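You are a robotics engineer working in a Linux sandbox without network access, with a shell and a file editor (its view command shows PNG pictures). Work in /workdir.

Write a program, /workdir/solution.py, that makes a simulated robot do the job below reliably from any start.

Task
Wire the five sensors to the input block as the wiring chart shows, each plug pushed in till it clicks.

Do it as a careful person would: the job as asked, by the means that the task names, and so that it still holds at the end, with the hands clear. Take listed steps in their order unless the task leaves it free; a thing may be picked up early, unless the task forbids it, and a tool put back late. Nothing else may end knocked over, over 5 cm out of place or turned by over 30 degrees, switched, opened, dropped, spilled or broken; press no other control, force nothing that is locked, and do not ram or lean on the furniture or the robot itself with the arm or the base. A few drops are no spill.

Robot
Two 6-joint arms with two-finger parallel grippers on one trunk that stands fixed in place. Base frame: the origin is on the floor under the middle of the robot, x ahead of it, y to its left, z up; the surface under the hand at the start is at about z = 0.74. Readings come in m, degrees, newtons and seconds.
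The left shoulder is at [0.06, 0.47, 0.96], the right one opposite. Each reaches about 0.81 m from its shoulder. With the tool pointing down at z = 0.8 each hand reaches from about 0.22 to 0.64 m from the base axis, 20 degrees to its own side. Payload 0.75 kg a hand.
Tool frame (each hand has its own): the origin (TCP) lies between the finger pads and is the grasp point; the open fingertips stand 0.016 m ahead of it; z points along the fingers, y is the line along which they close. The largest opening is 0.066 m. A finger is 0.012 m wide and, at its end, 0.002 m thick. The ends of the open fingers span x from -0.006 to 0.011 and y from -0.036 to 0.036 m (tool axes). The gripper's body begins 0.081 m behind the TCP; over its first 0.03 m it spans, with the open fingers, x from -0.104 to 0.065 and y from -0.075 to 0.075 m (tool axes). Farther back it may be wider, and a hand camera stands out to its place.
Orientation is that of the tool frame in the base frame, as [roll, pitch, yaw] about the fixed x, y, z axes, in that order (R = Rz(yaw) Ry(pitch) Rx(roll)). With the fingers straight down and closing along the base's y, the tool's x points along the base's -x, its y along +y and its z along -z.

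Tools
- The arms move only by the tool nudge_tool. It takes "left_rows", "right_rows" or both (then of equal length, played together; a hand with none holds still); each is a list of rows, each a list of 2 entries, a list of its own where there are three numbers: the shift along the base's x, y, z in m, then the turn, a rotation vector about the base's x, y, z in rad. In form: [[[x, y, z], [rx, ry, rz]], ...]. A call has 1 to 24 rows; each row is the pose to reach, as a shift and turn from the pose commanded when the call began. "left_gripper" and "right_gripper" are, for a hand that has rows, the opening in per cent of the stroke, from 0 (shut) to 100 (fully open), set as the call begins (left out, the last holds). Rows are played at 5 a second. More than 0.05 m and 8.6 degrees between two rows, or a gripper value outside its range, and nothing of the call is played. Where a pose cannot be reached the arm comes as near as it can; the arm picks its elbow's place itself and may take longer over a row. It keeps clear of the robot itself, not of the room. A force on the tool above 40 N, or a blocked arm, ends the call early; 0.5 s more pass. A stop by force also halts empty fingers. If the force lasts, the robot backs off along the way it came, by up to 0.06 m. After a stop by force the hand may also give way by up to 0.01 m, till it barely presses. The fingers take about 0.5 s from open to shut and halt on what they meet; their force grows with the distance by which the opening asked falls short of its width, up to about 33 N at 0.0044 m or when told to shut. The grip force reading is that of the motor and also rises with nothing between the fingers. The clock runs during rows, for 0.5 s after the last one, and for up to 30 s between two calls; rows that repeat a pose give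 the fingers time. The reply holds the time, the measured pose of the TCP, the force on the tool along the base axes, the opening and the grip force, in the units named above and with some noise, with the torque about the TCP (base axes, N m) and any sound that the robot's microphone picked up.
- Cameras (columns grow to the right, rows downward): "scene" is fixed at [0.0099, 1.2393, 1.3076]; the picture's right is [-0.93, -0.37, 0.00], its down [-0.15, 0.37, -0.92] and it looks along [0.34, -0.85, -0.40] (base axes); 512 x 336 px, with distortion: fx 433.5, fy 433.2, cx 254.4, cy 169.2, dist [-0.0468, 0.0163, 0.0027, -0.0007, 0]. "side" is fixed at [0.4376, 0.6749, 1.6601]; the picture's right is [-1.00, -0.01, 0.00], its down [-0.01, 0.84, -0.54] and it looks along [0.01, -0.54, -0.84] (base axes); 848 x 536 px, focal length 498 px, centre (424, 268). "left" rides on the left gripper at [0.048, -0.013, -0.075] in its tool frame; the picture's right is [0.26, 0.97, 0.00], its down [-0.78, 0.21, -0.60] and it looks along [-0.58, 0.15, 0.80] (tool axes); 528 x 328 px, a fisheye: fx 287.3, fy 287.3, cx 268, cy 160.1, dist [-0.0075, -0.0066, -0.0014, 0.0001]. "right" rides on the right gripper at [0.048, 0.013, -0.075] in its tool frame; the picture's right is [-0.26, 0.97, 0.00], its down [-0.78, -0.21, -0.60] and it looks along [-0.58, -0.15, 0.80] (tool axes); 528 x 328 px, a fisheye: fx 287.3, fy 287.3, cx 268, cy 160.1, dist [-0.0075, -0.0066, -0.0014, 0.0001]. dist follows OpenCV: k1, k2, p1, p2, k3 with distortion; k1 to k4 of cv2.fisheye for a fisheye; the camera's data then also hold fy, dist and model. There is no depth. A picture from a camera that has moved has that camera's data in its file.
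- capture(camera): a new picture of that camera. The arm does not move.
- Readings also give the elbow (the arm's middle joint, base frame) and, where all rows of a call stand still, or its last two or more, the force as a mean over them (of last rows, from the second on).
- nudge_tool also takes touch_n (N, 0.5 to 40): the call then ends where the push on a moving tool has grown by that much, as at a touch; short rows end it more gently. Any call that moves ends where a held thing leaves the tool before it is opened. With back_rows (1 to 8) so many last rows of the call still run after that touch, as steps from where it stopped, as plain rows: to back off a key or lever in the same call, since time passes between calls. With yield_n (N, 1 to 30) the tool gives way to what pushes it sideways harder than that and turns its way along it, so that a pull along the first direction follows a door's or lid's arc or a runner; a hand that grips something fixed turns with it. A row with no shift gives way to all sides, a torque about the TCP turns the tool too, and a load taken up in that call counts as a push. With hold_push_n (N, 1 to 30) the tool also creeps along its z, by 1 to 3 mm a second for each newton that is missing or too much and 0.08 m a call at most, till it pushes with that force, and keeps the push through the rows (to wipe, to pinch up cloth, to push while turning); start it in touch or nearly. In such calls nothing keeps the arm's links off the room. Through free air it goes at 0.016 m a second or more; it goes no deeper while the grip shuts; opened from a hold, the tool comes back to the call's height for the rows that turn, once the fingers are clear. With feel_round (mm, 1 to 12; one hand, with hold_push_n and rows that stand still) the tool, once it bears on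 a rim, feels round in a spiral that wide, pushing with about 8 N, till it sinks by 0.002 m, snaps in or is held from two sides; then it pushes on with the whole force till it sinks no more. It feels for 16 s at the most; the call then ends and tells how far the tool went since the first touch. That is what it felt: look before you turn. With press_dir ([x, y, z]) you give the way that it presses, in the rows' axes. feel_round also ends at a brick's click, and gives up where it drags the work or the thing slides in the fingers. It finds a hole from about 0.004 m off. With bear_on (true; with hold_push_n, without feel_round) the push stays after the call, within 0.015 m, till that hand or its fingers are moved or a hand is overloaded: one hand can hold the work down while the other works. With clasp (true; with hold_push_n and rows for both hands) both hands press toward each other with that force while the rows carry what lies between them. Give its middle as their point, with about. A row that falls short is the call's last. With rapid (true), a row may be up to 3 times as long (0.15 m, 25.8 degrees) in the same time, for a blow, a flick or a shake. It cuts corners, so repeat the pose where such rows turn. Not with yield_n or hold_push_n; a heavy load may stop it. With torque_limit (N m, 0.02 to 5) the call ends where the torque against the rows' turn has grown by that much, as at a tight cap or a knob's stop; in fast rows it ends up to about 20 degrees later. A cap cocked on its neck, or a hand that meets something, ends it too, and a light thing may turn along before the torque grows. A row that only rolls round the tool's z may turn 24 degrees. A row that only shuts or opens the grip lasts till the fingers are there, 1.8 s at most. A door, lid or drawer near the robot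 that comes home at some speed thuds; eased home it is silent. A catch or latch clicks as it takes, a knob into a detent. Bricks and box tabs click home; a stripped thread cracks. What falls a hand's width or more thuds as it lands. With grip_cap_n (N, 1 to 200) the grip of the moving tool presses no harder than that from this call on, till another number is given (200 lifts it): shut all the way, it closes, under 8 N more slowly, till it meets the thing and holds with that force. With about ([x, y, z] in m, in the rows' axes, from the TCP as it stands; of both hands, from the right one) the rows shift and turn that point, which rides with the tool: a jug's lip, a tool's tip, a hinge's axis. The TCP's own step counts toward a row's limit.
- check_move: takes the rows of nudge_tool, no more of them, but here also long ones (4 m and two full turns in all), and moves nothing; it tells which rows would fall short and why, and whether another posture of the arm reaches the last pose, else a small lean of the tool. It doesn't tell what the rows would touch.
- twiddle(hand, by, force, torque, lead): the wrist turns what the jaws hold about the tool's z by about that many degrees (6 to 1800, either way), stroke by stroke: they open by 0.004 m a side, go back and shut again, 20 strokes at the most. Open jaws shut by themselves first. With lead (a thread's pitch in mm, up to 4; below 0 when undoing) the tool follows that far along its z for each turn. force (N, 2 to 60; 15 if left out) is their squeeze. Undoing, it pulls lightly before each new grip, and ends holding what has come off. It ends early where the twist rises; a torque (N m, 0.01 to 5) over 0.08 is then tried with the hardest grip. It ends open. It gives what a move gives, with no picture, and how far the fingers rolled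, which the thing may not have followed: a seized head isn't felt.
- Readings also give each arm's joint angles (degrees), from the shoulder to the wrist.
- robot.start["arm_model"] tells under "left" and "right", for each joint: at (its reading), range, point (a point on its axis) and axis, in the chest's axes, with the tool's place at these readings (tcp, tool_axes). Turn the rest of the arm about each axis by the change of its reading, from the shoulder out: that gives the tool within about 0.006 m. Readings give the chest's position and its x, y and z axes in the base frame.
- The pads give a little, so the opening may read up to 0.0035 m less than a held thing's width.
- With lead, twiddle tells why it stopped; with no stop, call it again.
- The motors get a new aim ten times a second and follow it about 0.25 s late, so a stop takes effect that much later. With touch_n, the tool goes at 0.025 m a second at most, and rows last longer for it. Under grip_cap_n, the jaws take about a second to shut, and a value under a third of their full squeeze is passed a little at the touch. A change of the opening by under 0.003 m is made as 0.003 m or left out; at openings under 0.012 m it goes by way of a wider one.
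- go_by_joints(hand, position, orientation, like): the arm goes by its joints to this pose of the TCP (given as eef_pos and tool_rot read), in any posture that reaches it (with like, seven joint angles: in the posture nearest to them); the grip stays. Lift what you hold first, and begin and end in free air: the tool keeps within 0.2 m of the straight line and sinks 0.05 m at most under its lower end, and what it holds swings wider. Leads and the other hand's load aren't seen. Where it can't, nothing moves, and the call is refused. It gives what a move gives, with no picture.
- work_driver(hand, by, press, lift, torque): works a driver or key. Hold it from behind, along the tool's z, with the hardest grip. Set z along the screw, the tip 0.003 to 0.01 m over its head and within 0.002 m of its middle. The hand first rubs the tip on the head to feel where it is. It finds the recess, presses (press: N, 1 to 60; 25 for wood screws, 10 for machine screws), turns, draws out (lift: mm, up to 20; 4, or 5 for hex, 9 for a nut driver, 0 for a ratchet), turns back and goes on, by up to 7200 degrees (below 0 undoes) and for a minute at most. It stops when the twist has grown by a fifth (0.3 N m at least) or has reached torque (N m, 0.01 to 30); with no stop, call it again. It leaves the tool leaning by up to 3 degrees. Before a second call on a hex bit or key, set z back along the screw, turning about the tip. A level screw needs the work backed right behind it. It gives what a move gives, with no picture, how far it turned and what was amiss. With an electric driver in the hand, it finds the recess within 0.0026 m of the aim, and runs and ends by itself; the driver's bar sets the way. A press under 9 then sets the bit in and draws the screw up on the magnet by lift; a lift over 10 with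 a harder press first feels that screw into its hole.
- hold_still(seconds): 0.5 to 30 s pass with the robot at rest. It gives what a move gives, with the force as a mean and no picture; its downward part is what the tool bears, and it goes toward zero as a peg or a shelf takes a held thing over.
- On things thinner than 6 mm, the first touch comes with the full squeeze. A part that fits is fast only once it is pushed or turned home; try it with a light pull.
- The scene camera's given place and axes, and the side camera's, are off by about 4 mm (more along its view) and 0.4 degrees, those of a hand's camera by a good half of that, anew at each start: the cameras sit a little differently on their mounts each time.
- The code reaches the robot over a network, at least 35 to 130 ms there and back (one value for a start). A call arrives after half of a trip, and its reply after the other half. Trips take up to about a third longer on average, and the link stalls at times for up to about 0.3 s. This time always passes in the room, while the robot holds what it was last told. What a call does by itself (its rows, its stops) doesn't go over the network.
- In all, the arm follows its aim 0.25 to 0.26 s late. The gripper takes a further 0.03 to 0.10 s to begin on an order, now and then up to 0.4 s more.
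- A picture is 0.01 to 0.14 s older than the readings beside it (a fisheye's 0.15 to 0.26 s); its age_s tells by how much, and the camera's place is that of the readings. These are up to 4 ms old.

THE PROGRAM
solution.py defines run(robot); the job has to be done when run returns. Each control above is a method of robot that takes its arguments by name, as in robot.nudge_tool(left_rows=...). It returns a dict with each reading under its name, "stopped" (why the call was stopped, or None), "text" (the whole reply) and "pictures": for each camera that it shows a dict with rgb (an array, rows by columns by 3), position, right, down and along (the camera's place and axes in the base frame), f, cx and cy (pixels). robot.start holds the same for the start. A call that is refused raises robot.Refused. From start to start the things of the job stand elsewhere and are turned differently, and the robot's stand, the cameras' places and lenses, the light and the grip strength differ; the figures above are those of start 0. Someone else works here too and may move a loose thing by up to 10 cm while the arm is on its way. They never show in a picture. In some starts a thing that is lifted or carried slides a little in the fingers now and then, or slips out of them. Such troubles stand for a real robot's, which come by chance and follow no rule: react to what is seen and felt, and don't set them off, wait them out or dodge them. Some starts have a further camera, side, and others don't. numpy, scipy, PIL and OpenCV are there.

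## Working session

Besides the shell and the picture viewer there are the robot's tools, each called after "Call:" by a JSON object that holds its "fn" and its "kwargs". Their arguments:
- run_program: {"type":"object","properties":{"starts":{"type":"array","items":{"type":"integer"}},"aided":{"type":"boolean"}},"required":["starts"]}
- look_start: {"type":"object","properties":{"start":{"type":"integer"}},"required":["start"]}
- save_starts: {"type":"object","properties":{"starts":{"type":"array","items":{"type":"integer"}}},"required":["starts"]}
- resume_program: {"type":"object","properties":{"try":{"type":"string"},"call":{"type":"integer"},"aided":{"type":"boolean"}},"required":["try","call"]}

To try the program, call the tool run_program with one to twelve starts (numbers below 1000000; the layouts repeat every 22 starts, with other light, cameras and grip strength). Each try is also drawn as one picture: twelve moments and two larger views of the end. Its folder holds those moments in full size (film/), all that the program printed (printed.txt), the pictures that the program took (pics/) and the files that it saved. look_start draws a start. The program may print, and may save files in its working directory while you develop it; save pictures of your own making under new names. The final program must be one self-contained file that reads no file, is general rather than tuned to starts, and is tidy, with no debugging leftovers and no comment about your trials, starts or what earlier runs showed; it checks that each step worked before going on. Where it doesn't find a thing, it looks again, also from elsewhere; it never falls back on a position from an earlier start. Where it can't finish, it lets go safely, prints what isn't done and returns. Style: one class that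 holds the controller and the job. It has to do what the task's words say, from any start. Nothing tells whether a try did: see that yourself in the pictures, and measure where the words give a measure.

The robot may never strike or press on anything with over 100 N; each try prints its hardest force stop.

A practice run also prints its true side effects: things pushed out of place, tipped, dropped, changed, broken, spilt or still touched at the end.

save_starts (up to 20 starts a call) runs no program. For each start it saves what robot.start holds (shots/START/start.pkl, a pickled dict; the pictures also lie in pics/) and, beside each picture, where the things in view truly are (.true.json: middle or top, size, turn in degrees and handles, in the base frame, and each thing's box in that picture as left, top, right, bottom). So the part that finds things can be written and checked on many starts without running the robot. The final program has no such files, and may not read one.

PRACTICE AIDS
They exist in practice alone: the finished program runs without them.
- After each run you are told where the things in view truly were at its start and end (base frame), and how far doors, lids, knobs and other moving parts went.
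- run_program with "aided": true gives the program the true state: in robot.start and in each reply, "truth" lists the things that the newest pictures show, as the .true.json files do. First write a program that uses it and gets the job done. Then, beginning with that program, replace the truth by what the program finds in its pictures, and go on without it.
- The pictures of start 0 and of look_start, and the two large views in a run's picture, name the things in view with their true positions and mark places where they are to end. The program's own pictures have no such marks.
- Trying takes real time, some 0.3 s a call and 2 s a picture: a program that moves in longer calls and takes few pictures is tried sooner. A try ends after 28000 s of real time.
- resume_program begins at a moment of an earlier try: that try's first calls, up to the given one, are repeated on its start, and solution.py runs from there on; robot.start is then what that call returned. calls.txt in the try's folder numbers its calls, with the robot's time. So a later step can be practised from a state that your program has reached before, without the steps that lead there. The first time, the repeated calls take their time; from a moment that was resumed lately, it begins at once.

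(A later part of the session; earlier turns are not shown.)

```bash
cd /workdir; sed -n 1,480p dev/main.py
```

```text
"""Wire five sensors to an input block as the wiring chart shows."""
from contextlib import suppress
from itertools import product
from types import SimpleNamespace as Record

import cv2
import numpy as np
from scipy.ndimage import binary_fill_holes, distance_transform_edt, map_coordinates
from scipy.optimize import least_squares, linear_sum_assignment, minimize
from scipy.spatial.transform import Rotation

# Lengths are in m, angles in rad.
DEG = np.pi / 180
TABLE = 0.74
SOCKET_Z = TABLE + 0.05
PLUG_Z = TABLE + 0.007
SENSORS = {'BEAM': (190, 145, 30), 'GUARD': (165, 35, 25), 'AIR': (25, 80, 170),
           'DISC': (25, 130, 60), 'SPEED': (185, 180, 165)}
BEIGE = np.array([185., 160., 120.])
SLOTS = {'rail': (np.arange(5) - 2) * 0.052, 'block': (np.arange(6) - 2.5) * 0.042}
LABEL_V, RING_W = 0.0226, 0.0014
# Half width, front, back and top of the boxes that a device fills.
BOXES = {'rail': [(0.125, 0, 0.04, 0.0865), (0.12, 0.005, 0.035, 0.1065), (0.145, -0.002, 0.042, 0.021)],
         'block': [(0.127, 0, 0.038, 0.0865)]}
PLUG_BOX = (0.008, -0.045, 0, 0.0585)
CHART_LEAN, CHART_SWATCH, CHART_NUMBER = 30 * DEG, -0.166, 0.128
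CHART_ROWS = 0.2215 - 0.0408 * np.arange(5)
DIGIT_RATIO = 0.44
# Rear, front, radius and lightness of a plug's cable, boot, body, collar and pin.
PLUG_PARTS = [(-0.05, -0.025, 0.0025, 1.1), (-0.025, -0.015, 0.0037, 0.35), (-0.015, 0.0075, 0.0068, 0.3),
              (0.0075, 0.016, 0.0062, 1), (0.016, 0.0245, 0.0025, 0.9)]
LEAD_SPAN = 0.667
CELL = 0.001

DOWN = np.diag([-1., 1., -1.])
JOINTS = [0, 1, 3, 4, 5, 6]
DEAD_BAND = np.array([0.1, 0.62, 0.38, 0.1, 0.2, 0.08]) * DEG
STIFFNESS = np.array([75., 200., 260., 50., 113., 12.])
TIP = np.array([0.0036, 0, 0.016])
STROKE = 0.066
STAND_FRONT, STAND_TOP = 0.188, 0.848
GRIP_GAPS = (0.0105, 0.0133)
SEATED, RIM = 0.017, 0.024
# The farthest that the aim may lie from the tool before the arm counts as blocked.
MOST_SAG = 0.078
CARRY_Z = TABLE + 0.075
TUG = 0.03
# Points to look down on for plugs: how far before the devices, and how far out from the middle.
SURVEY = [(0.16, 0.30), (0.06, 0.33), (0.10, 0.16), (0.14, 0.44), (0.24, 0.22), (0.17, 0.06)]
TILTS = np.array([10, 17, 24, 30, 36, 0, -10, -28]) * DEG
ROLLS = (0, 12, -12, 24, -24)


# ---------------------------------------------------------------- geometry

def spin(vector):
    return cv2.Rodrigues(np.asarray(vector, float))[0]


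def turn_between(start, end):
    return Rotation.from_matrix(end @ start.T).as_rotvec()


def wrap(angle):
    return (angle + np.pi) % (2 * np.pi) - np.pi


def heading(yaw):
    return np.array([np.cos(yaw), np.sin(yaw), 0.])


def attitude(yaw, tilt, roll):
    """Tool axes: the camera faces along yaw, tilt swings the fingers ahead, roll to the left."""
    return Rotation.from_euler('ZXY', [yaw, roll, -tilt]).as_matrix() @ DOWN


def angles_of(axes):
    yaw, roll, tilt = Rotation.from_matrix(axes @ DOWN).as_euler('ZXY')
    return np.array([yaw, -tilt, roll])


def square_up(matrix):
    u, _, vt = np.linalg.svd(np.asarray(matrix, float))
    return u @ vt


def forward(model, q):
    """TCP, tool axes and Jacobian at the joint angles q."""
    axes, shift, lines, points = np.eye(3), np.zeros(3), [], []
    for line, point, angle in zip(model.lines, model.points, q - model.q):
        lines.append(axes @ line)
        points.append(axes @ point + shift)
        step = spin(line * angle)
        shift = shift + axes @ (point - step @ point)
        axes = axes @ step
    tcp, lines = axes @ model.tcp + shift, np.array(lines)
    return tcp, axes @ model.axes, np.vstack([np.cross(lines, tcp - points).T, lines.T])


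def inverse(model, tcp, axes, q):
    """Joint angles near q for a pose, or None if it is out of reach."""
    for _ in range(25):
        at, has, jacobian = forward(model, q)
        error = np.r_[tcp - at, turn_between(has, axes)]
        if np.abs(error).max() < 2e-5:
            return q if np.all((q > model.low) & (q < model.high)) else None
        step = np.linalg.solve(jacobian.T @ jacobian + 1e-6 * np.eye(6), jacobian.T @ error)
        q = q + step * min(1, 0.3 / np.abs(step).max())
    return None


def on_face(face, u, v, w=0.):
    """Points of a device's face (x, y, yaw): u to the right, v above the sockets, w inward."""
    x, y, yaw = face
    u, v, w = np.broadcast_arrays(u, v, w)
    return np.stack([x + u * np.sin(yaw) + w * np.cos(yaw),
                     y - u * np.cos(yaw) + w * np.sin(yaw), SOCKET_Z + v], -1)


def on_chart(foot, u, v):
    """Points of the chart, which leans back from its foot (x, y, yaw): u to the right, v up the sheet."""
    return on_face(foot, u, TABLE - SOCKET_Z + v * np.cos(CHART_LEAN), v * np.sin(CHART_LEAN))


# ---------------------------------------------------------------- pictures

def project(view, points):
    """Pixels of points in a hand camera's fisheye picture."""
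    local = (np.asarray(points, float) - view.place) @ view.axes
    radius = np.hypot(local[..., 0], local[..., 1]) + 1e-12
    angle = np.arctan2(radius, local[..., 2])
    scale = view.f * angle * np.polyval(view.lens, np.minimum(angle, 1.3) ** 2) / radius
    return view.centre + local[..., :2] * scale[..., None]


def sample(view, image, points):
    """The image's values at a grid of points, and where the camera has a free sight of them."""
    pixels = project(view, points).astype(np.float32)
    return (cv2.remap(image, pixels, None, cv2.INTER_CUBIC),
            cv2.remap(view.free, pixels, None, cv2.INTER_NEAREST) > 0)


def grey(rgb):
    return rgb.mean(-1)


def vividness(rgb):
    return rgb.max(-1) - rgb.min(-1)


def hue(rgb, reference):
    ratio = np.log((np.maximum(rgb, 0) + 12) / (reference + 12)).astype(np.float32)
    return ratio[..., ::2] - ratio[..., 1:2]


def mosaic(views, images, points):
    """The mean of several pictures at a grid of points, and where any of them has a free sight."""
    samples = [sample(view, image, points) for view, image in zip(views, images)]
    count = np.sum([seen for _, seen in samples], 0, dtype=np.float32)
    total = np.sum([np.atleast_3d(patch) * seen[..., None] for patch, seen in samples], 0)
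    return total / np.maximum(count, 1)[..., None], count > 0


def best_match(image, seen, pattern):
    """Correlation, column and row (to a fraction of a pixel) of the pattern's best place in what is seen."""
    image, pattern, seen = np.atleast_3d(image), np.atleast_3d(pattern), seen.astype(np.float32)
    slide = lambda a, b: cv2.matchTemplate(np.ascontiguousarray(a), np.ascontiguousarray(b), cv2.TM_CCORR)
    box = np.ones(pattern.shape[:2], np.float32)
    count = np.maximum(slide(seen, box), 1)
    both = spread = own = 0
    for a, b in zip(np.moveaxis(image, -1, 0), np.moveaxis(pattern, -1, 0)):
        a, b = (a - a.mean()) * seen, b - b.mean()
        sum_a, sum_b = slide(a, box), slide(seen, b)
        both = both + slide(a, b) - sum_a * sum_b / count
        spread = spread + slide(a * a, box) - sum_a ** 2 / count
        own = own + slide(seen, b * b) - sum_b ** 2 / count
    scores = both / np.sqrt(np.maximum(spread * own, 1e-6)) * np.clip(2 * count / box.size - 0.6, 0, 1)
    _, score, _, (j, i) = cv2.minMaxLoc(scores)
    if not (0 < i < scores.shape[0] - 1 and 0 < j < scores.shape[1] - 1):
        return -1, j, i
    top = lambda a, b, c: 0.5 * (a - c) / min(a - 2 * b + c, -1e-9)
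    return score, j + top(*scores[i, j - 1:j + 2]), i + top(*scores[i - 1:i + 2, j])


def grid(half_width, half_height, step):
    """Coordinates, to the right and upward, of the pixels of a patch about its middle."""
    n, m = round(half_width / step), round(half_height / step)
    return np.meshgrid(np.arange(-n, n + 1) * step, np.arange(m, -m - 1, -1) * step)


def render(painter, u, v, step):
    """A painter's picture on a grid, with smooth edges."""
    thirds = (-step / 3, 0, step / 3)
    return np.mean([painter(u + a, v + b) for a in thirds for b in thirds], 0).astype(np.float32)


def paint_face(kind, u, v):
    image = np.empty(u.shape + (3,))
    image[:] = BEIGE
    if kind == 'block':
        image[(abs(u) < 0.127) & (v > -0.048)] = 35
    for index, slot in enumerate(SLOTS[kind]):
        across, radius = abs(u - slot), np.hypot(u - slot, v)
        if kind == 'block':
            image[(across < 0.01025) & (abs(v - LABEL_V) < 0.00825)] = 150
        else:
            image[(across < 0.020) & (v > -0.027)] = list(SENSORS.values())[index]
            image[(across < 0.0177) & (abs(v - LABEL_V) < 0.0065)] = 150
            image[radius < 0.0033] = 40
        image[(radius > 0.0075) & (radius < 0.0097)] = 170
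    return image


def find_face(view, kind, y):
    """Search a picture for a device near y. Gives the score and the face (x, y, yaw)."""
    step, drop = 0.003, -0.009
    u, v = grid(0.141, 0.045, step)
    pattern = cv2.GaussianBlur(render(lambda a, b: paint_face(kind, a, b), u, v + drop, step), (0, 0), 0.6)
    table = np.median(view.rgb[view.free > 0], 0)
    if kind == 'rail':
        image, pattern = hue(view.rgb, table), hue(pattern, BEIGE)
    else:
        image, pattern = grey(view.rgb), grey(pattern)
    wide, high = grid(0.42, 0.069, step)
    best = (-1, None)
    for x in np.arange(0.40, 0.72, 0.025):
        for yaw in np.arange(-16, 17, 4) * DEG:
            score, j, i = best_match(*sample(view, image, on_face((x, y, yaw), wide, high + drop)), pattern)
            if score > best[0]:
                middle = on_face((x, y, yaw), wide[0, 0] + j * step - u[0, 0], high[0, 0] - i * step - v[0, 0])
                ray = middle - view.place
                middle = view.place + ray * (SOCKET_Z - view.place[2]) / ray[2]
                best = (score, np.array([middle[0], middle[1], yaw]))
    return best


def face_marks(view, kind, face, reach):
    """Socket rings and labels seen within reach of their expected places, as (u, v, w, column, row)."""
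    step, marks = 0.0005, []
    for index, slot in enumerate(SLOTS[kind]):
        white = kind == 'rail' and index == 4
        channel = grey if kind == 'block' or white else vividness
        label = (LABEL_V, 0, 0.0145 if kind == 'block' else 0.0195, 0.010)
        for v0, w0, width, height in [(0, 0, 0.007, 0.007)] if white else [(0, -RING_W, 0.013, 0.013), label]:
            corner = project(view, on_face(face, slot + np.array([0, step, 0]), v0 + np.array([0, 0, step]), w0))
            across, down = np.linalg.norm(corner[1:] - corner[0], axis=1)
            wide, high = grid(width + reach, height + reach, step)
            patch, seen = sample(view, view.rgb, on_face(face, slot + wide, v0 + high, w0))
            if min(across, down) < 0.2 or seen.mean() < 0.3:
                continue
            u, v = grid(width, height, step)
            pattern = channel(render(lambda a, b: paint_face(kind, a, b), slot + u, v0 + v, step))
            pattern = cv2.GaussianBlur(pattern, (0, 0), 0.7 / across, sigmaY=0.7 / down)
            score, j, i = best_match(channel(patch), seen, pattern)
            if score > 0.55 and seen[int(i):int(i) + u.shape[0], int(j):int(j) + u.shape[1]].mean() > 0.95:
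                found = on_face(face, slot + wide[0, 0] + j * step - u[0, 0], v0 + high[0, 0] - i * step - v[0, 0], w0)
                marks.append([slot, v0, w0, *project(view, found)])
    return np.array(marks).reshape(-1, 5)


def paint_chart(u, v):
    image = np.full(u.shape + (3,), 200.)
    for row in CHART_ROWS:
        image[(abs(v - row) < 0.0165) & (abs(u - CHART_SWATCH) < 0.0165)] = 110
        image[(abs(v - row) < 0.011) & (abs(u + 0.098) < 0.042)] = 130
        image[(abs(v - row) < 0.0165) & (abs(u - CHART_NUMBER) < 0.0235)] = 30
        image[(abs(v - row) < 0.012) & (abs(u - CHART_NUMBER) < 0.007)] = 120
    return image


def find_chart(views):
    """Search pictures for the chart. Gives the score and the middle of its foot as (x, y, yaw)."""
    step, rise = 0.005, CHART_ROWS.mean()
    u, v = grid(0.19, 0.11, step)
    pattern = cv2.GaussianBlur(grey(render(paint_chart, u, v + rise, step)), (0, 0), 0.6)
    images = [cv2.GaussianBlur(view.rgb.min(-1), (0, 0), 1) for view in views]
    wide, high = grid(0.52, 0.125, step)
    best = (-1, None)
    for x in np.arange(0.48, 0.88, 0.016):
        for yaw in np.arange(-36, 37, 6) * DEG:
            foot = (x, views[0].place[1], yaw)
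            score, j, _ = best_match(*mosaic(views, images, on_chart(foot, wide, high + rise)), pattern)
            if score > best[0]:
                best = (score, np.r_[on_chart(foot, wide[0, 0] + j * step - u[0, 0], 0)[:2], yaw])

    def misfit(foot):
        patch, seen = mosaic(views, images, on_chart(foot, u, v + rise))
        return -np.corrcoef(patch[seen, 0], pattern[seen])[0, 1]

    if best[1] is None:
        return best
    fit = minimize(misfit, best[1], method='Nelder-Mead', options=dict(
        initial_simplex=best[1] + np.diag([0.01, 0.005, 0.05, 0])[:, :3], xatol=3e-4, fatol=1e-3))
    return -fit.fun, fit.x


def read_chart(views, foot, digits):
    """The input's index for each sensor's index, or None where a row is not legible."""
    step, hues, scores = 0.001, [], []
    for row in CHART_ROWS:
        u, v = grid(0.008, 0.008, step)
        colours = [mosaic(views, [view.rgb for view in views], on_chart(foot, u + shift, v + row + 0.004))
                   for shift in (CHART_SWATCH, 0.03)]
        if not all(seen.any() for _, seen in colours):
            return None
        hues.append(hue(*[np.median(patch[seen], 0) for patch, seen in colours]))
        u, v = grid(0.02, 0.022, step)
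        patches = [sample(view, grey(view.rgb), on_chart(foot, u + CHART_NUMBER, v + row)) for view in views]
        scores.append([max(best_match(*patch, -digit)[0] for patch in patches) for digit in digits])
    known = hue(np.array(list(SENSORS.values())), np.full(3, 180))
    _, rows = linear_sum_assignment(np.linalg.norm(known[:, None] - hues, axis=-1))
    scores = np.array(scores)[rows]
    second, first = np.sort(scores)[:, -2:].T
    inputs = scores.argmax(1)
    print(first.round(2), (first - second).round(2), rows)  # dev
    return inputs if len(set(inputs)) == 5 and first.min() > 0.6 and (first - second).min() > 0.03 else None


def block_digits(views, face):
    """The numbers over the block's inputs, at the size of those on the chart."""
    u, v = grid(0.011, 0.015, 0.001)
    digits = []
    for slot in SLOTS['block']:
        points = on_face(face, slot + u * DIGIT_RATIO, LABEL_V + v * DIGIT_RATIO)
        sights = [(*sample(view, grey(view.rgb), points), np.linalg.norm(view.place - points[0, 0])) for view in views]
        patch = min(sights, key=lambda sight: sight[2] - 10 * sight[1].mean())[0]
        digits.append(cv2.GaussianBlur(patch, (0, 0), 0.7))
    return digits


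def solid(face, box, spacing=0.02):
    """Points all over a box (half width, front, back, top above the table) that stands at a face."""
    half, front, back, top = box
    u = np.linspace(-half, half, int(2 * half / spacing) + 2)
    return on_face(face, *np.meshgrid(u, TABLE - SOCKET_Z + np.array([0, top]), [front, back])).reshape(-1, 3)


def top_view(view, faces, centre, reach):
    """The table within reach (along x and y) of centre as a map with 1 mm cells.

    Its tones are lightness and warmth, both 1 on the bare top, also in shade; table marks the top's extent,
    and washed is the part of the picture that is too bright to show colours.
    """
    free = view.free.copy()
    for kind, face in faces.items():
        for box in BOXES[kind]:
            cv2.fillConvexPoly(free, cv2.convexHull(project(view, solid(face, box)).round().astype(np.int32)), 0)
    u, v = grid(*reach, CELL)
    points = np.dstack([centre[0] + u, centre[1] - v, 0 * u + PLUG_Z])
    rgb, seen = sample(Record(**{**vars(view), 'free': free}), view.rgb, points)
    colours = rgb[seen] if seen.any() else rgb.reshape(-1, 3)
    warm = colours[:, 0] - colours[:, 2]
    rgb = rgb / (np.median(colours[warm >= np.percentile(warm, 45)], 0) + 1)
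    pale = np.clip((rgb[..., 2] - rgb[..., 0]) / (0.27 * np.maximum(grey(rgb), 0.3)), 0, 1)
    wood = cv2.erode((seen & (cv2.blur(pale, (3, 3)) < 0.3) & (grey(rgb) > 0.3)).astype(np.float32), np.ones((3, 3)))
    blur = lambda image: cv2.GaussianBlur(image, (0, 0), 7) + 0.02
    light = np.minimum(grey(rgb) * blur(wood) / blur(grey(rgb) * wood), 1.15)
    matt = cv2.morphologyEx(light, cv2.MORPH_OPEN, np.ones((5, 5), np.uint8))
    bare = (1 - pale) * np.clip((light - 0.3) / 0.25, 0, 1)
    table, patches = np.zeros(seen.shape, np.uint8), cv2.morphologyEx(wood, cv2.MORPH_OPEN, np.ones((5, 5)))
    if patches.any():
        cv2.fillConvexPoly(table, cv2.convexHull(cv2.findNonZero(patches)), 1)
    return Record(tones=np.dstack([matt, bare]).astype(np.float32), seen=seen, table=seen & (table > 0),
                  washed=np.mean(colours[:, 1] > 250), origin=points[0, 0, :2], camera=view.place)


def read_map(top, image, poses, u, v):
    """A top view's values at u ahead and v to the left of each pose (x, y, yaw)."""
    x, y, yaw = np.reshape(poses, (-1, 3)).T[..., None]
    u, v = u.ravel(), v.ravel()
    cells = (np.dstack([x + u * np.cos(yaw) - v * np.sin(yaw), y + u * np.sin(yaw) + v * np.cos(yaw)])
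             - top.origin) / CELL
    return cv2.remap(image.astype(np.float32), cells.astype(np.float32), None, cv2.INTER_LINEAR)


def paint_plug(u, v):
    """Tones of a plug that points along u."""
    tones = np.ones(u.shape + (2,))
    for rear, front, radius, light in PLUG_PARTS:
        tones[(u > rear) & (u <= front) & (abs(v) < radius)] = (light, 0)
    return tones


def plug_matcher(top, step):
    """A function that tells how well plugs lying at poses (x, y, yaw) fit a top view."""
    u, v = grid(0.033, 0.0105, step)
    u, share = u - 0.003, np.array([1, 0.5 * (1 - top.washed) ** 2])
    pattern = render(paint_plug, u, v, max(step, 0.002)).reshape(1, -1, 2)
    image = np.dstack([top.tones, top.seen, top.table]).astype(np.float32)

    def match(poses):
        patch = read_map(top, image, poses, u, v)
        seen = np.where(pattern[..., 1:] < 0.2, patch[..., 2:3], patch[..., 3:]) > 0.99
        weight = seen / np.maximum(seen.sum(1, keepdims=True), 1)
        a, b = [c - (c * weight).sum(1, keepdims=True) for c in (patch[..., :2], pattern)]
        total = lambda c: (c * weight * share).sum((1, 2))
        trust = np.clip(2.5 * seen.mean((1, 2)) - 1.1, 0, 1)
        return trust * total(a * b) / np.sqrt(total(a * a) * total(b * b) + 1e-6)

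    return match


def find_plugs(top):
    """Plugs lying in a top view, best first."""
    dark = (top.tones[..., 0] < 0.72) & top.seen
    spots = (cv2.blur(np.float32(dark), (5, 5)) > 0.8) & (cv2.blur(np.float32(top.table & ~dark), (35, 35)) > 0.15)
    spots = top.origin + np.argwhere(spots[::3, ::3])[:, ::-1] * 3 * CELL
    rough, fine, yaws = plug_matcher(top, 0.003), plug_matcher(top, 0.001), np.arange(0, 360, 10) * DEG
    guesses = []
    for spot in spots[:2000]:
        poses = np.c_[spot + 0.004 * np.c_[np.cos(yaws), np.sin(yaws)], yaws]
        scores = rough(poses)
        guesses.append((scores.max(), poses[scores.argmax()]))
    plugs, tried = [], []
    for score, pose in sorted(guesses, key=lambda guess: -guess[0]):
        if score < 0.45 or any(np.linalg.norm((pose - other)[:2]) < 0.008 and abs(wrap(pose - other)[2]) < 0.5
                               for other in tried):
            continue
        tried.append(pose)
        fit = minimize(lambda p: -fine(p)[0], pose, method='Nelder-Mead', options=dict(
            initial_simplex=pose + np.diag([0.002, 0.002, 0.1, 0])[:, :3], xatol=1e-4, fatol=1e-3))
        if -fit.fun > 0.65:
            plugs.append(Record(place=np.r_[fit.x[:2], PLUG_Z], yaw=wrap(fit.x[2]), score=-fit.fun, top=top))
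    return distinct(plugs)


def distinct(plugs):
    """The best of each group of finds that claim the same plug body."""
    kept = []
    for plug in sorted(plugs, key=lambda plug: -plug.score):
        body = plug.place + np.outer([-0.012, -0.004, 0.004], heading(plug.yaw))
        if all(np.linalg.norm(body[:, None] - other, axis=-1).min() > 0.009 for _, other in kept):
            kept.append((plug, body))
    return [plug for plug, _ in kept]


def apart(plug, other):
    return np.linalg.norm(plug.place - other.place)


def displaced(plugs, others):
    """The plugs that lie where none of the others lay."""
    return [plug for plug in plugs if all(apart(plug, other) > 0.005 for other in others)]


def match_up(plugs, others):
    """Pairs of a plug and one of the others, chosen so that they lie closest in all."""
    gaps = np.reshape([apart(*pair) ** 2 for pair in product(plugs, others)], (len(plugs), len(others)))
    return [(plugs[i], others[j]) for i, j in zip(*linear_sum_assignment(np.minimum(gaps, 0.15 ** 2)))]


def clutter_at(plug, u, v):
    """Whether something lies on the table at u ahead of a plug's middle and v to its left."""
    clutter = (1 - plug.top.tones[..., 1]) * plug.top.table
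    return read_map(plug.top, clutter, [*plug.place[:2], plug.yaw], u, v).reshape(u.shape)


def straddling(plug):
    """The best place to lower the open fingers beside a plug."""
    options = []
    for along in (-0.004, -0.007, -0.010, -0.001, 0.002):
        cost, inner = 40 * abs(along + 0.004) + 5 * max(0, 0.86 - plug.score), []
        for side in (1, -1):
            u, v = np.meshgrid(along + np.arange(-7, 8) * CELL, np.arange(0.0075, 0.0201, CELL / 2))
            blocked = np.r_[np.sort(clutter_at(plug, u, side * v), axis=1)[:, -2] > 0.55, True]
            first = blocked[:5].argmin()
            room = (first + blocked[first:].argmax()) * CELL / 2 + 0.0005
            cost += 4 * max(0, 1 - room / 0.008) ** 2
            inner.append(np.clip(0.0055 + room / 2, 0.0085, 0.012))
        options.append(Record(cost=cost, along=along, shift=(inner[0] - inner[1]) / 2, opening=sum(inner), run=0))
    return min(options, key=lambda option: option.cost)


def raking(plug):
    """The best place to lower the shut fingers ahead of a plug's pin, to rake leads off it as they run back."""
    u, v = grid(0.007, 0.006, CELL)
    options = [Record(cost=0.4 + 15 * (run - 0.038) + 12 * np.mean(clutter_at(plug, u + run - 0.004, v) > 0.55),
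                      along=-0.004, shift=0, opening=0.024, run=run) for run in np.arange(0.038, 0.065, 0.003)]
    return min(options, key=lambda option: option.cost)
```

```bash
cd /workdir; sed -n 480,930p dev/main.py
```

```text
def plug_ends(view, place, axis):
    """How far the two ends of a plug's dark part are seen ahead of where they would be at a place, and how sharply."""
    behind = (view.place - place) @ axis
    above = view.place - place - behind * axis
    height = np.linalg.norm(above)
    u, v = grid(0.045, 0.001, 0.00025)
    patch, _ = sample(view, view.rgb, place + u[..., None] * axis + v[..., None] * np.cross(axis, above / height))
    rise = np.gradient(cv2.GaussianBlur(np.log(np.abs(patch).max(-1).mean(0) + 12)[None], (0, 0), 2.5)[0])
    ends = []
    for along, radius, sign in ((-0.025, 0.0025, -1), (0.0075, 0.0068, 1)):
        shift = u[0] - along - (along - behind) * radius / (height - radius)
        edge = sign * rise * (abs(shift) < 0.006)
        ends.append((shift[edge.argmax()], edge.max()))
    return np.transpose(ends)


def lead_contrast(view, face, slot):
    """How much a white lead stands out, from the table and from the dark boot, where a seated plug would end."""
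    u, out = np.meshgrid(slot + np.arange(-9, 10) * CELL, [0.034, 0.036, 0.038, 0.0445, 0.0465, 0.0485])
    blue, seen = sample(view, view.rgb[..., 2] + 12, on_face(face, u, 0, -out))
    boot, lead = blue[:3].mean(0), blue[3:].min(0)
    return np.max(lead[6:13] / np.max([lead[:7], lead[12:], 1.5 * boot[6:13]], 0)) if seen.all() else 0


def hand_points(opening):
    """Points that outline the gripper, in the tool frame; the first twelve are on the fingertips."""
    points = [[x, y * side, TIP[2] - rise] for rise in (0, 0.012, 0.025, 0.04, 0.052, 0.065) for side in (1, -1)
              for x in (-0.0016 - max(0.2 * rise, 0.7 * rise - 0.02), TIP[0], 0.0088 + 0.33 * rise)
              for y in (opening / 2, opening / 2 + 0.002 + 0.3 * rise)]
    for z in (-0.081, -0.111):
        points += [[x, y, z] for x in (-0.025, 0.025) for y in np.linspace(-0.075, 0.075, 7)]
        points += [[x, y, z] for x in (-0.104, -0.078, -0.052, 0.065) for y in (-0.035, 0, 0.035)]
    return np.array(points)


def finger_outline(side):
    """Points on the edges of the open fingers' inner faces, in the tool frame."""
    points = []
    for y, front, rear in ((-side, 0.085, 0.359), (side, 0.20, 0.308)):
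        corners = np.array([[-0.0016 - 0.03 * front, -0.014], [-0.0016, 0.016],
                            [0.0088, 0.016], [0.0088 + 0.02 * rear, -0.004]])
        for a, b, count in zip(corners, corners[1:], (10, 6, 10)):
            points += [[x, 0.0333 * y, z] for x, z in a + np.linspace(0.15, 0.85, count)[:, None] * (b - a)]
    return np.array(points)


# ---------------------------------------------------------------- controller and job

class Wiring:
    def __init__(self, robot):
        self.robot = robot
        self.left, self.right = self.make_arm('left', 1, 'rail'), self.make_arm('right', -1, 'block')
        self.arms = (self.left, self.right)
        self.faces, self.chart, self.clicks, self.missed = {}, None, 0, []
        self.read(robot.start)

    # ------------------------------------------------------------ moving

    def make_arm(self, name, side, device):
        start = self.robot.start
        given, chest = start['arm_model'][name], np.array(start['chest position'])
        low, high = np.radians(given['range'])[JOINTS].T
        lines = np.array(given['axis'])[JOINTS]
        model = Record(q=np.radians(given['at'])[JOINTS], low=low + 0.008, high=high - 0.008,
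                       lines=lines / np.linalg.norm(lines, axis=1)[:, None],
                       points=np.array(given['point'])[JOINTS] + chest,
                       tcp=np.array(given['tcp']) + chest, axes=square_up(given['tool_axes']).T)
        return Record(name=name, side=side, device=device, model=model, offset=np.zeros(6), lag=np.zeros(6),
                      camera=None, mount=np.zeros(3), twist=np.zeros(3), free=None, studied=[],
                      table=None, plugs=[], others=[], slot=None, prices={}, tries=[], filled=[], held=None, stray=None)

    def other(self, arm):
        return self.right if arm is self.left else self.left

    def read(self, reply):
        """Take in the readings; arm.tcp and arm.axes are corrected by the calibration."""
        self.reply = reply
        for arm in self.arms:
            coarse = np.radians(reply[arm.name + '_joint angles'])[JOINTS]
            axes = Rotation.from_euler('xyz', reply[arm.name + '_tool_rot'], degrees=True).as_matrix()
            fine = inverse(arm.model, np.array(reply[arm.name + '_eef_pos']), axes, coarse)
            arm.q = fine if fine is not None and np.abs(fine - coarse).max() < DEG else coarse
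            arm.tcp, arm.axes, _ = forward(arm.model, arm.q + arm.offset)
            arm.gap, arm.force = reply[arm.name + '_finger_gap'], np.array(reply[arm.name + '_ft_force'])

    def angles(self, arm, tcp=None, angles=None):
        """Yaw, tilt and roll, with the yaw taken within the range of the last joint."""
        tcp, angles = (arm.tcp, angles_of(arm.axes)) if tcp is None else (tcp, np.array(angles, float))
        out = tcp - arm.model.points[0]
        neutral = np.arctan2(out[1], out[0])
        angles[0] = neutral + wrap(angles[0] - neutral)
        return angles

    def steps_to(self, arm, tcp, angles, pace):
        turn = self.angles(arm, tcp, angles) - self.angles(arm)
        return int(np.ceil(max(np.linalg.norm(tcp - arm.tcp) / 0.03, np.linalg.norm(turn) / (6 * DEG), 0.01) / pace))

    def path(self, arm, tcp, angles, count):
        """Joint readings along the straight way to a pose, or None if the arm cannot follow it."""
        start, end = self.angles(arm), self.angles(arm, tcp, angles)
        q, way = arm.q + arm.offset, []
        for part in np.arange(1, count + 1) / count:
            q = inverse(arm.model, arm.tcp + part * (tcp - arm.tcp), attitude(*(start + part * (end - start))), q)
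            if q is None:
                return None
            way.append(q - arm.offset)
        return way

    def play(self, aims, **options):
        """Play each arm's joint aims as rows; arm.lag is how far the aim then lies beyond the joints."""
        for arm, way in aims:
            origin, axes, _ = forward(arm.model, arm.q + arm.lag)
            options[arm.name + '_rows'] = [[(tcp - origin).tolist(), turn_between(axes, turned).tolist()]
                                           for tcp, turned, _ in (forward(arm.model, q) for q in way)]
        self.read(self.robot.nudge_tool(**options))
        self.clicks += 'snap' in str(self.reply.get('heard'))
        for arm, way in aims:
            arm.lag = np.zeros(6) if self.reply['stopped'] else way[-1] - arm.q
        for arm in self.arms:
            if arm.held and arm.gap < 0.003:
                arm.stray, arm.held = self.held_place(arm), None
                raise RuntimeError(f'a plug slipped out of the {arm.name} hand')
        return not self.reply['stopped']

    def aim(self, arm, target, count):
        """Lead the joints' aim evenly to a target, however far the arm stays behind it."""
        return self.play([(arm, [*np.linspace(arm.q + arm.lag, target, count + 1)[1:], target, target])])

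    def follow(self, ways, **options):
        """Follow joint paths, leading each joint by the slack that its friction takes up."""
        aims, before = [], []
        for arm, way in ways:
            band = np.maximum(DEAD_BAND, np.abs(arm.lag)) if len(way) < 4 else DEAD_BAND
            lags = [arm.lag]
            for step in np.diff([arm.q, *way], axis=0):
                lags.append(np.clip(lags[-1] + 10 * step, -band, band))
            aims.append((arm, np.add(way, lags[1:])))
            before.append((arm, arm.q, lags[-1], np.abs(way - arm.q).max(0)))
        if not self.play(aims, **options):
            return False
        for arm, was, lag, travel in before:
            moved = (np.abs(arm.q - was) > 0.12 * DEG) | (travel > 2 * DEG)
            arm.lag = np.where(moved, np.clip(lag, -DEAD_BAND, DEAD_BAND),
                               np.clip(arm.lag, -2 * DEAD_BAND, 2 * DEAD_BAND))
        return True

    def move(self, *goals, pace=1., **options):
        """Take arms straight to their goals (arm, tcp, angles) together."""
        count = max(self.steps_to(*goal, pace) for goal in goals)
        ways = [(goal[0], self.path(*goal, count)) for goal in goals]
        if any(way is None for _, way in ways):
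            return False
        if count > 22:
            return (self.follow([(arm, way[:20]) for arm, way in ways], **options)
                    and self.move(*goals, pace=pace, **options))
        return self.follow([(arm, way + way[-1:] * 2) for arm, way in ways], **options)

    # ------------------------------------------------------------ looking and calibrating

    def look(self, arm):
        """A picture of the hand's camera, placed by the calibration."""
        picture = self.robot.capture(camera=arm.name)['pictures'][arm.name]
        if arm.camera is None:
            tcp, axes, _ = forward(arm.model, arm.q)
            arm.camera = dict(f=picture['f'], centre=np.array([picture['cx'], picture['cy']]),
                              lens=np.r_[picture['dist'][::-1], 1], seat=axes.T @ (picture['position'] - tcp),
                              seat_axes=axes.T @ square_up([picture['right'], picture['down'], picture['along']]).T)
        view = Record(rgb=picture['rgb'].astype(np.float32), free=arm.free, q=arm.q, **arm.camera)
        return self.place_view(arm, view, arm.offset, arm.twist)

    @staticmethod
    def place_view(arm, view, offset, twist):
        tcp, axes, _ = forward(arm.model, view.q + offset)
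        view.place, view.axes = tcp + axes @ (view.seat + arm.mount), axes @ view.seat_axes @ spin(twist)
        return view

    def learn_fingers(self, arm, views):
        """Find what the open fingers hide, and from their outline how the camera sits on the hand."""
        light = cv2.GaussianBlur(np.max([view.rgb.max(-1) for view in views], 0), (0, 0), 0.7)
        dark = light < 0.42 * np.median(light[:70, 200:330])
        _, parts, stats, _ = cv2.connectedComponentsWithStats(cv2.erode((~dark).astype(np.uint8), np.ones((5, 5))))
        between = binary_fill_holes(parts == 1 + stats[1:, cv2.CC_STAT_AREA].argmax())
        arm.free = cv2.erode(between.astype(np.uint8), np.ones((3, 3)))
        edge = cv2.GaussianBlur(distance_transform_edt(~dark) - distance_transform_edt(dark), (0, 0), 1)
        camera = Record(**{**vars(views[0]), 'place': views[0].seat, 'axes': views[0].seat_axes})
        outline = finger_outline(arm.side)
        misfit = lambda mount: np.r_[map_coordinates(edge, project(camera, outline - mount).T[::-1], order=1,
                                                     mode='nearest'), mount / 0.003]
        for loss in ('soft_l1', 'cauchy'):
            arm.mount = least_squares(misfit, arm.mount, loss=loss, x_scale=1e-3).x
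        for view in views:
            view.free = arm.free
            self.place_view(arm, view, arm.offset, arm.twist)

    def adjust(self, arm):
        """Fit the joints' reading errors and the device's place to all marks seen. Gives the misfit in pixels."""
        spread = np.array([0.3, 0.6, 0.6, 2.5, 2.5, 2.5, 0.2, 0.2, 0.2]) * DEG

        def misfit(x):
            errors = [project(self.place_view(arm, view, x[:6], x[6:9]), on_face(x[9:], *view.marks.T[:3]))
                      - view.marks[:, 3:] for view in arm.studied]
            return np.r_[np.concatenate(errors).ravel() / 0.5, x[:9] / spread]

        x = least_squares(misfit, np.r_[arm.offset, arm.twist, self.face(arm)], loss='soft_l1', x_scale=0.01).x
        arm.offset, arm.twist, self.faces[arm.device] = x[:6], x[6:9], x[9:]
        self.read(self.reply)
        return 0.5 * np.median(np.abs(misfit(x)))

    def study(self, arm, view):
        """Add a picture of the arm's device to its calibration, if it shows enough marks."""
        for reach in (0.014, 0.006):
            marks = face_marks(view, arm.device, self.face(arm), reach)
            if len(marks) < 3:
                break
            view.marks = marks
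            arm.studied = [seen for seen in arm.studied if seen is not view] + [view]
            self.adjust(arm)
        print(arm.name, len(marks), self.face(arm).round(4), np.degrees(arm.offset).round(2))  # dev

    def calibrated(self, arm):
        """Whether many marks were seen, those at both ends of the device among them, and all agree."""
        slots = [mark[0] for view in arm.studied for mark in view.marks]
        ends = SLOTS[arm.device][[0, -1]]
        print('calibrated', arm.name, len(slots), [slots.count(end) for end in ends], slots and self.adjust(arm))  # dev
        return len(slots) >= 20 and all(end in slots for end in ends) and self.adjust(arm) < 0.8

    def face_goal(self, arm, u, distance, height, yaw):
        """A goal from which the camera faces the point u of the arm's device."""
        yaw = self.face(arm)[2] + yaw * DEG
        tcp = on_face(self.face(arm), u, height) - distance * heading(yaw)
        return self.first_free((arm, tcp, (yaw, tilt * DEG, -arm.side * roll * DEG))
                               for tilt, roll in ((9, 0), (12, 12), (15, 24), (20, 36)))

    def overlook(self, arms, x, spread, tilt):
        """Pictures from high over the table, with the hands that far to either side."""
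        self.move(*[(arm, np.array([x, 0.06 + arm.side * spread, 1.0]), (0, tilt * DEG, 0)) for arm in arms],
                  **{arm.name + '_gripper': 100 for arm in arms})
        return [self.look(arm) for arm in arms]

    def locate_device(self, arm, view):
        """Begin the arm's calibration afresh with a picture, if its device is found there."""
        arm.offset, arm.twist, arm.studied = np.zeros(6), np.zeros(3), []
        self.read(self.reply)
        score, face = find_face(self.place_view(arm, view, arm.offset, arm.twist), arm.device, view.place[1])
        print(arm.name, arm.mount.round(4), score, face)  # dev
        if score > 0.55:
            self.faces[arm.device] = face
            self.study(arm, view)
        return bool(arm.studied)

    def find_devices(self):
        """Find the sensor rail and the input block, and calibrate each arm on its device."""
        pictures = [self.overlook(self.arms, *pose) for pose in ((0.38, 0.27, -25), (0.33, 0.27, 5), (0.31, 0.2, 28))]
        for arm, views in zip(self.arms, zip(*pictures)):
            self.learn_fingers(arm, views)
        arms, views = self.arms, pictures[-1]
        for spread, tilt in ((0.33, 25), (0.13, 25), (0.25, 38), (0.42, 15), (0.2, 20), (0.3, 10)):
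            found = [arm for arm, view in zip(arms, views) if self.locate_device(arm, view)]
            for shot in ((0, 0.20, 0.13, 0), (0, 0.16, 0.10, 30), (0, 0.16, 0.10, -30), (0, 0.12, 0.07, 0),
                         (0.07, 0.08, 0.045, 0), (-0.07, 0.08, 0.045, 0)):
                goals = [goal for goal in (self.face_goal(arm, *shot) for arm in found) if goal]
                if goals and self.move(*goals):
                    for arm, _, _ in goals:
                        self.study(arm, self.look(arm))
            arms = [arm for arm in arms if not self.calibrated(arm)]
            if not arms:
                return
            views = self.overlook(arms, 0.3, spread, tilt)
        raise RuntimeError(f'the {arms[0].device} was not found')

    def study_chart(self):
        """Read from the chart which input each sensor goes to."""
        arm, front = self.left, self.faces['rail'][0]
        digits = block_digits(self.right.studied, self.faces['block'])
        self.move(self.rest(self.left), self.rest(self.right))
        for back, aside, z, tilt in ((0.18, 0.03, 1.08, 18), (0.13, 0.08, 1.1, 12), (0.25, -0.03, 1.04, 26)):
            views = []
            for yaw in (10, -10, -30):
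                if self.move((arm, np.array([front - back, self.middle() + aside, z]), (yaw * DEG, tilt * DEG, 0))):
                    views.append(self.look(arm))
            score, foot = find_chart(views) if views else (0, None)
            inputs = read_chart(views, foot, digits) if score > 0.5 else None
            if inputs is not None:
                self.chart = foot
                self.move(self.rest(arm))
                return inputs
        raise RuntimeError('the wiring chart could not be read')

    # ------------------------------------------------------------ places

    def face(self, arm):
        return self.faces[arm.device]

    def middle(self):
        return (self.faces['rail'][1] + self.faces['block'][1]) / 2

    def outward(self, arm, place):
        """How far a place is from the middle, on the arm's side."""
        return arm.side * (place[1] - self.middle())

    def rest(self, arm):
        return arm, np.array([min(self.face(arm)[0] - 0.17, 0.38), self.middle() + arm.side * 0.3, 0.98]), (0, 0, 0)

    def mouth(self, arm, slot):
        return on_face(self.face(arm), SLOTS[arm.device][slot], 0)

    def clear(self, tcp, angles, opening, margin=0.004):
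        """Whether the gripper keeps off the devices, their plugs, the chart and the robot's stand in this pose."""
        points = tcp + hand_points(opening) @ attitude(*angles).T
        margin = np.where(np.arange(len(points)) < 24, margin / 4, margin)
        height = points[:, 2] - TABLE

        def local(face, middle=0):
            out = points[:, :2] - face[:2]
            return np.abs(out @ heading(face[2] - np.pi / 2)[:2] - middle), out @ heading(face[2])[:2]

        hit = (points[:, 0] < STAND_FRONT) & (points[:, 2] < STAND_TOP)
        for arm in self.arms:
            plugs = [(SLOTS[arm.device][slot], PLUG_BOX) for slot in arm.filled]
            for middle, (half, front, back, top) in [(0, box) for box in BOXES[arm.device]] + plugs:
                u, w = local(self.face(arm), middle)
                hit |= (u < half + margin) & (w > front - margin) & (w < back + margin) & (height < top + margin)
        if self.chart is not None:
            u, w = local(self.chart)
            hit |= (u < 0.23) & (height < 0.28) & (w > height * np.tan(CHART_LEAN) - 0.015)
        return not hit.any()

    def reachable(self, arm, tcp, angles):
        """Whether the arm has this pose with its elbow and wrist well bent."""
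        model = arm.model
        wrist = tcp + attitude(*angles) @ model.axes.T @ (model.points[4] - model.tcp)
        span = np.linalg.norm(model.points[[1, 4]] - model.points[2], axis=1).sum()
        if not 0.2 < np.linalg.norm(wrist - model.points[1]) < span - 0.012:
            return False
        home = Record(model=model, q=model.q, offset=0, tcp=model.tcp, axes=model.axes)
        way = self.path(home, tcp, angles, 5)
        return way is not None and way[-1][4] > 11 * DEG

    def first_free(self, goals, opening=STROKE):
        """The first of these goals that is in reach and clear of everything."""
        return next((goal for goal in goals if self.clear(*goal[1:], opening) and self.reachable(*goal)), None)

    def travel(self, goal, opening=None):
        """Go to a goal high enough to pass over plugs, leads and devices."""
        arm, tcp, _ = goal
        options = {} if opening is None else {arm.name + '_gripper': 100 * opening / STROKE}
        start, end = self.angles(arm), self.angles(*goal)
        for rise in (0, 0.04, 0.09):
            level = max(min(arm.tcp[2], tcp[2]), TABLE + 0.08) + rise
            corners = [np.r_[point[:2], max(point[2], level)] for point in (arm.tcp, tcp)]
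            if all(self.clear(corners[0] + part * (corners[1] - corners[0]), start + part * (end - start),
                              max(arm.gap, opening or 0)) for part in np.linspace(0.05, 0.95, 12)):
                break
        if corners[0][2] > arm.tcp[2] + 0.004:
            self.move((arm, corners[0], start))
        if corners[1][2] > tcp[2] + 0.004:
            self.move((arm, corners[1], end), **options)
        if self.move(goal, **options):
            return True
        return not self.reply['stopped'] and self.move(self.rest(arm)) and self.move(goal, **options)

    # ------------------------------------------------------------ finding plugs

    def gaze(self, arm, target, yaw, distance, lean=0):
        """A goal from which the camera looks down on a point of the table, with the camera's top towards yaw."""
        sight = np.array([-0.42, 0.14 * arm.side, 0.9]) * distance
        seat = np.array([0.048, -0.013 * arm.side, -0.075])
        leans = sorted(product((-22, -35, -8, 8), ROLLS), key=lambda a: abs(a[0] + 22) + abs(a[1] - lean))
        leans = [(yaw, tilt * DEG, roll * DEG) for tilt, roll in leans]
        return self.first_free((arm, target - attitude(*angles) @ (seat + sight), angles) for angles in leans)

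    def plugs_in(self, top):
        """The loose plugs that a top view shows."""
        plugs = find_plugs(top)
        for arm in self.arms:
            taken = [on_face(self.face(arm), u, 0, w) for u in SLOTS[arm.device][arm.filled] for w in (-0.013, -0.03)]
            for place in taken + ([self.held_place(arm)] if arm.held else []):
                image = top.camera + (place - top.camera) * (PLUG_Z - top.camera[2]) / (place[2] - top.camera[2])
                plugs = [plug for plug in plugs if np.linalg.norm(plug.place - image) > 0.016]
        return plugs

    def survey(self, *arms):
        """Find the loose plugs that are for each arm, from more places while some are missing or doubtful."""
        for arm in arms:
            arm.plugs = []
        for index, (back, out) in enumerate(SURVEY):
            for arm in arms:
                if index > 1 and sum(plug.score > 0.75 for plug in arm.plugs) + len(arm.filled) >= len(SENSORS):
                    continue
                target = np.array([self.face(arm)[0] - back, self.middle() + arm.side * out, PLUG_Z])
                goal = self.gaze(arm, target, arm.side * 90 * DEG, 0.36)
                if goal and self.travel(goal, STROKE):
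                    top = top_view(self.look(arm), self.faces, target, (0.17, 0.22))
                    arm.plugs = distinct(arm.plugs + [plug for plug in self.plugs_in(top) if self.outward(
                        arm, plug.place + 0.15 * heading(plug.yaw)) > 0])
                    arm.table = arm.table if index and arm.table else top
        for arm in arms:  # dev
            print('survey', arm.name, [(*p.place[:2].round(3).tolist(), round(p.yaw / DEG), round(p.score, 2)) for p in arm.plugs])  # dev

    def look_closely(self, arm, plug):
        """The same plug as seen from close above, or None if it is not there any more.

        Where the first look shows it poorly, a second one is taken from the robot's side.
        """
        finds = []
        for sight in ((plug.yaw, 0.22), (arm.side * 90 * DEG, 0.25, -arm.side * 12)):
            goal = self.gaze(arm, plug.place, *sight)
            if goal and self.travel(goal, STROKE):
                top = top_view(self.look(arm), self.faces, plug.place, (0.07, 0.07))
                finds += [seen for seen in self.plugs_in(top) if apart(seen, plug) < 0.009]
                print('  close', arm.name, round(plug.score, 2), [(seen.place[:2].round(4), round(seen.yaw / DEG), round(seen.score, 2)) for seen in finds])  # dev
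            if any(seen.score > min(plug.score - 0.04, 0.8) for seen in finds):
                break
        return max(finds, key=lambda seen: seen.score, default=None)

    def find_partner(self, arm, across):
        """Draw the other hand's plug outward, and that far across, and see which plug on this side follows it."""
        other, before = self.other(arm), arm.plugs
        self.move(self.draw_goal(other, [across, other.side * TUG, 0]), pace=0.4, touch_n=26)
        self.survey(arm)
        pairs = match_up(displaced(arm.plugs, before), displaced(before, arm.plugs))
        moved = sorted(((other.side * (new.place - old.place)[1], new) for new, old in pairs
                        if apart(new, old) < 1.5 * TUG), key=lambda pair: -pair[0])
        print('tug', [(round(a, 4), round(np.linalg.norm(b.place - self.held_place(other)), 3)) for a, b in moved])  # dev
        taut = [(shift, new) for shift, new in moved if shift > 0.4 * TUG
                and abs(np.linalg.norm(new.place - self.held_place(other)) - LEAD_SPAN) < 0.025]
        if taut and all(new is taut[0][1] or shift < 0.65 * taut[0][0] for shift, new in taut):
            return taut[0][1]
        return None

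    def find_stray(self, arm):
        """The plug that the hand has lost or laid down: the one that none of the other loose plugs accounts for."""
        self.survey(arm)
        for plug in displaced(arm.plugs, arm.others):
            if np.linalg.norm(plug.place - arm.stray) < 0.015:
                return plug
        pairs = match_up(arm.plugs, arm.others)
        surplus = [plug for plug in arm.plugs if all(plug is not known for known, _ in pairs)]
        return surplus[0] if len(surplus) == 1 and len(arm.plugs) + len(arm.filled) == len(SENSORS) else None

    # ------------------------------------------------------------ taking plugs

    def price_tilts(self, arm):
        """How ill each tilt of the hand on a plug suits the socket that the plug is for."""
        prices = {}
        for tilt in TILTS:
            place = TIP - [0, 0, 0.006] + 0.004 * attitude(0, tilt, 0)[0]
            roll = self.socket_roll(arm, Record(place=place, tilt=tilt - DEG), 50)
            if roll is not None:
```

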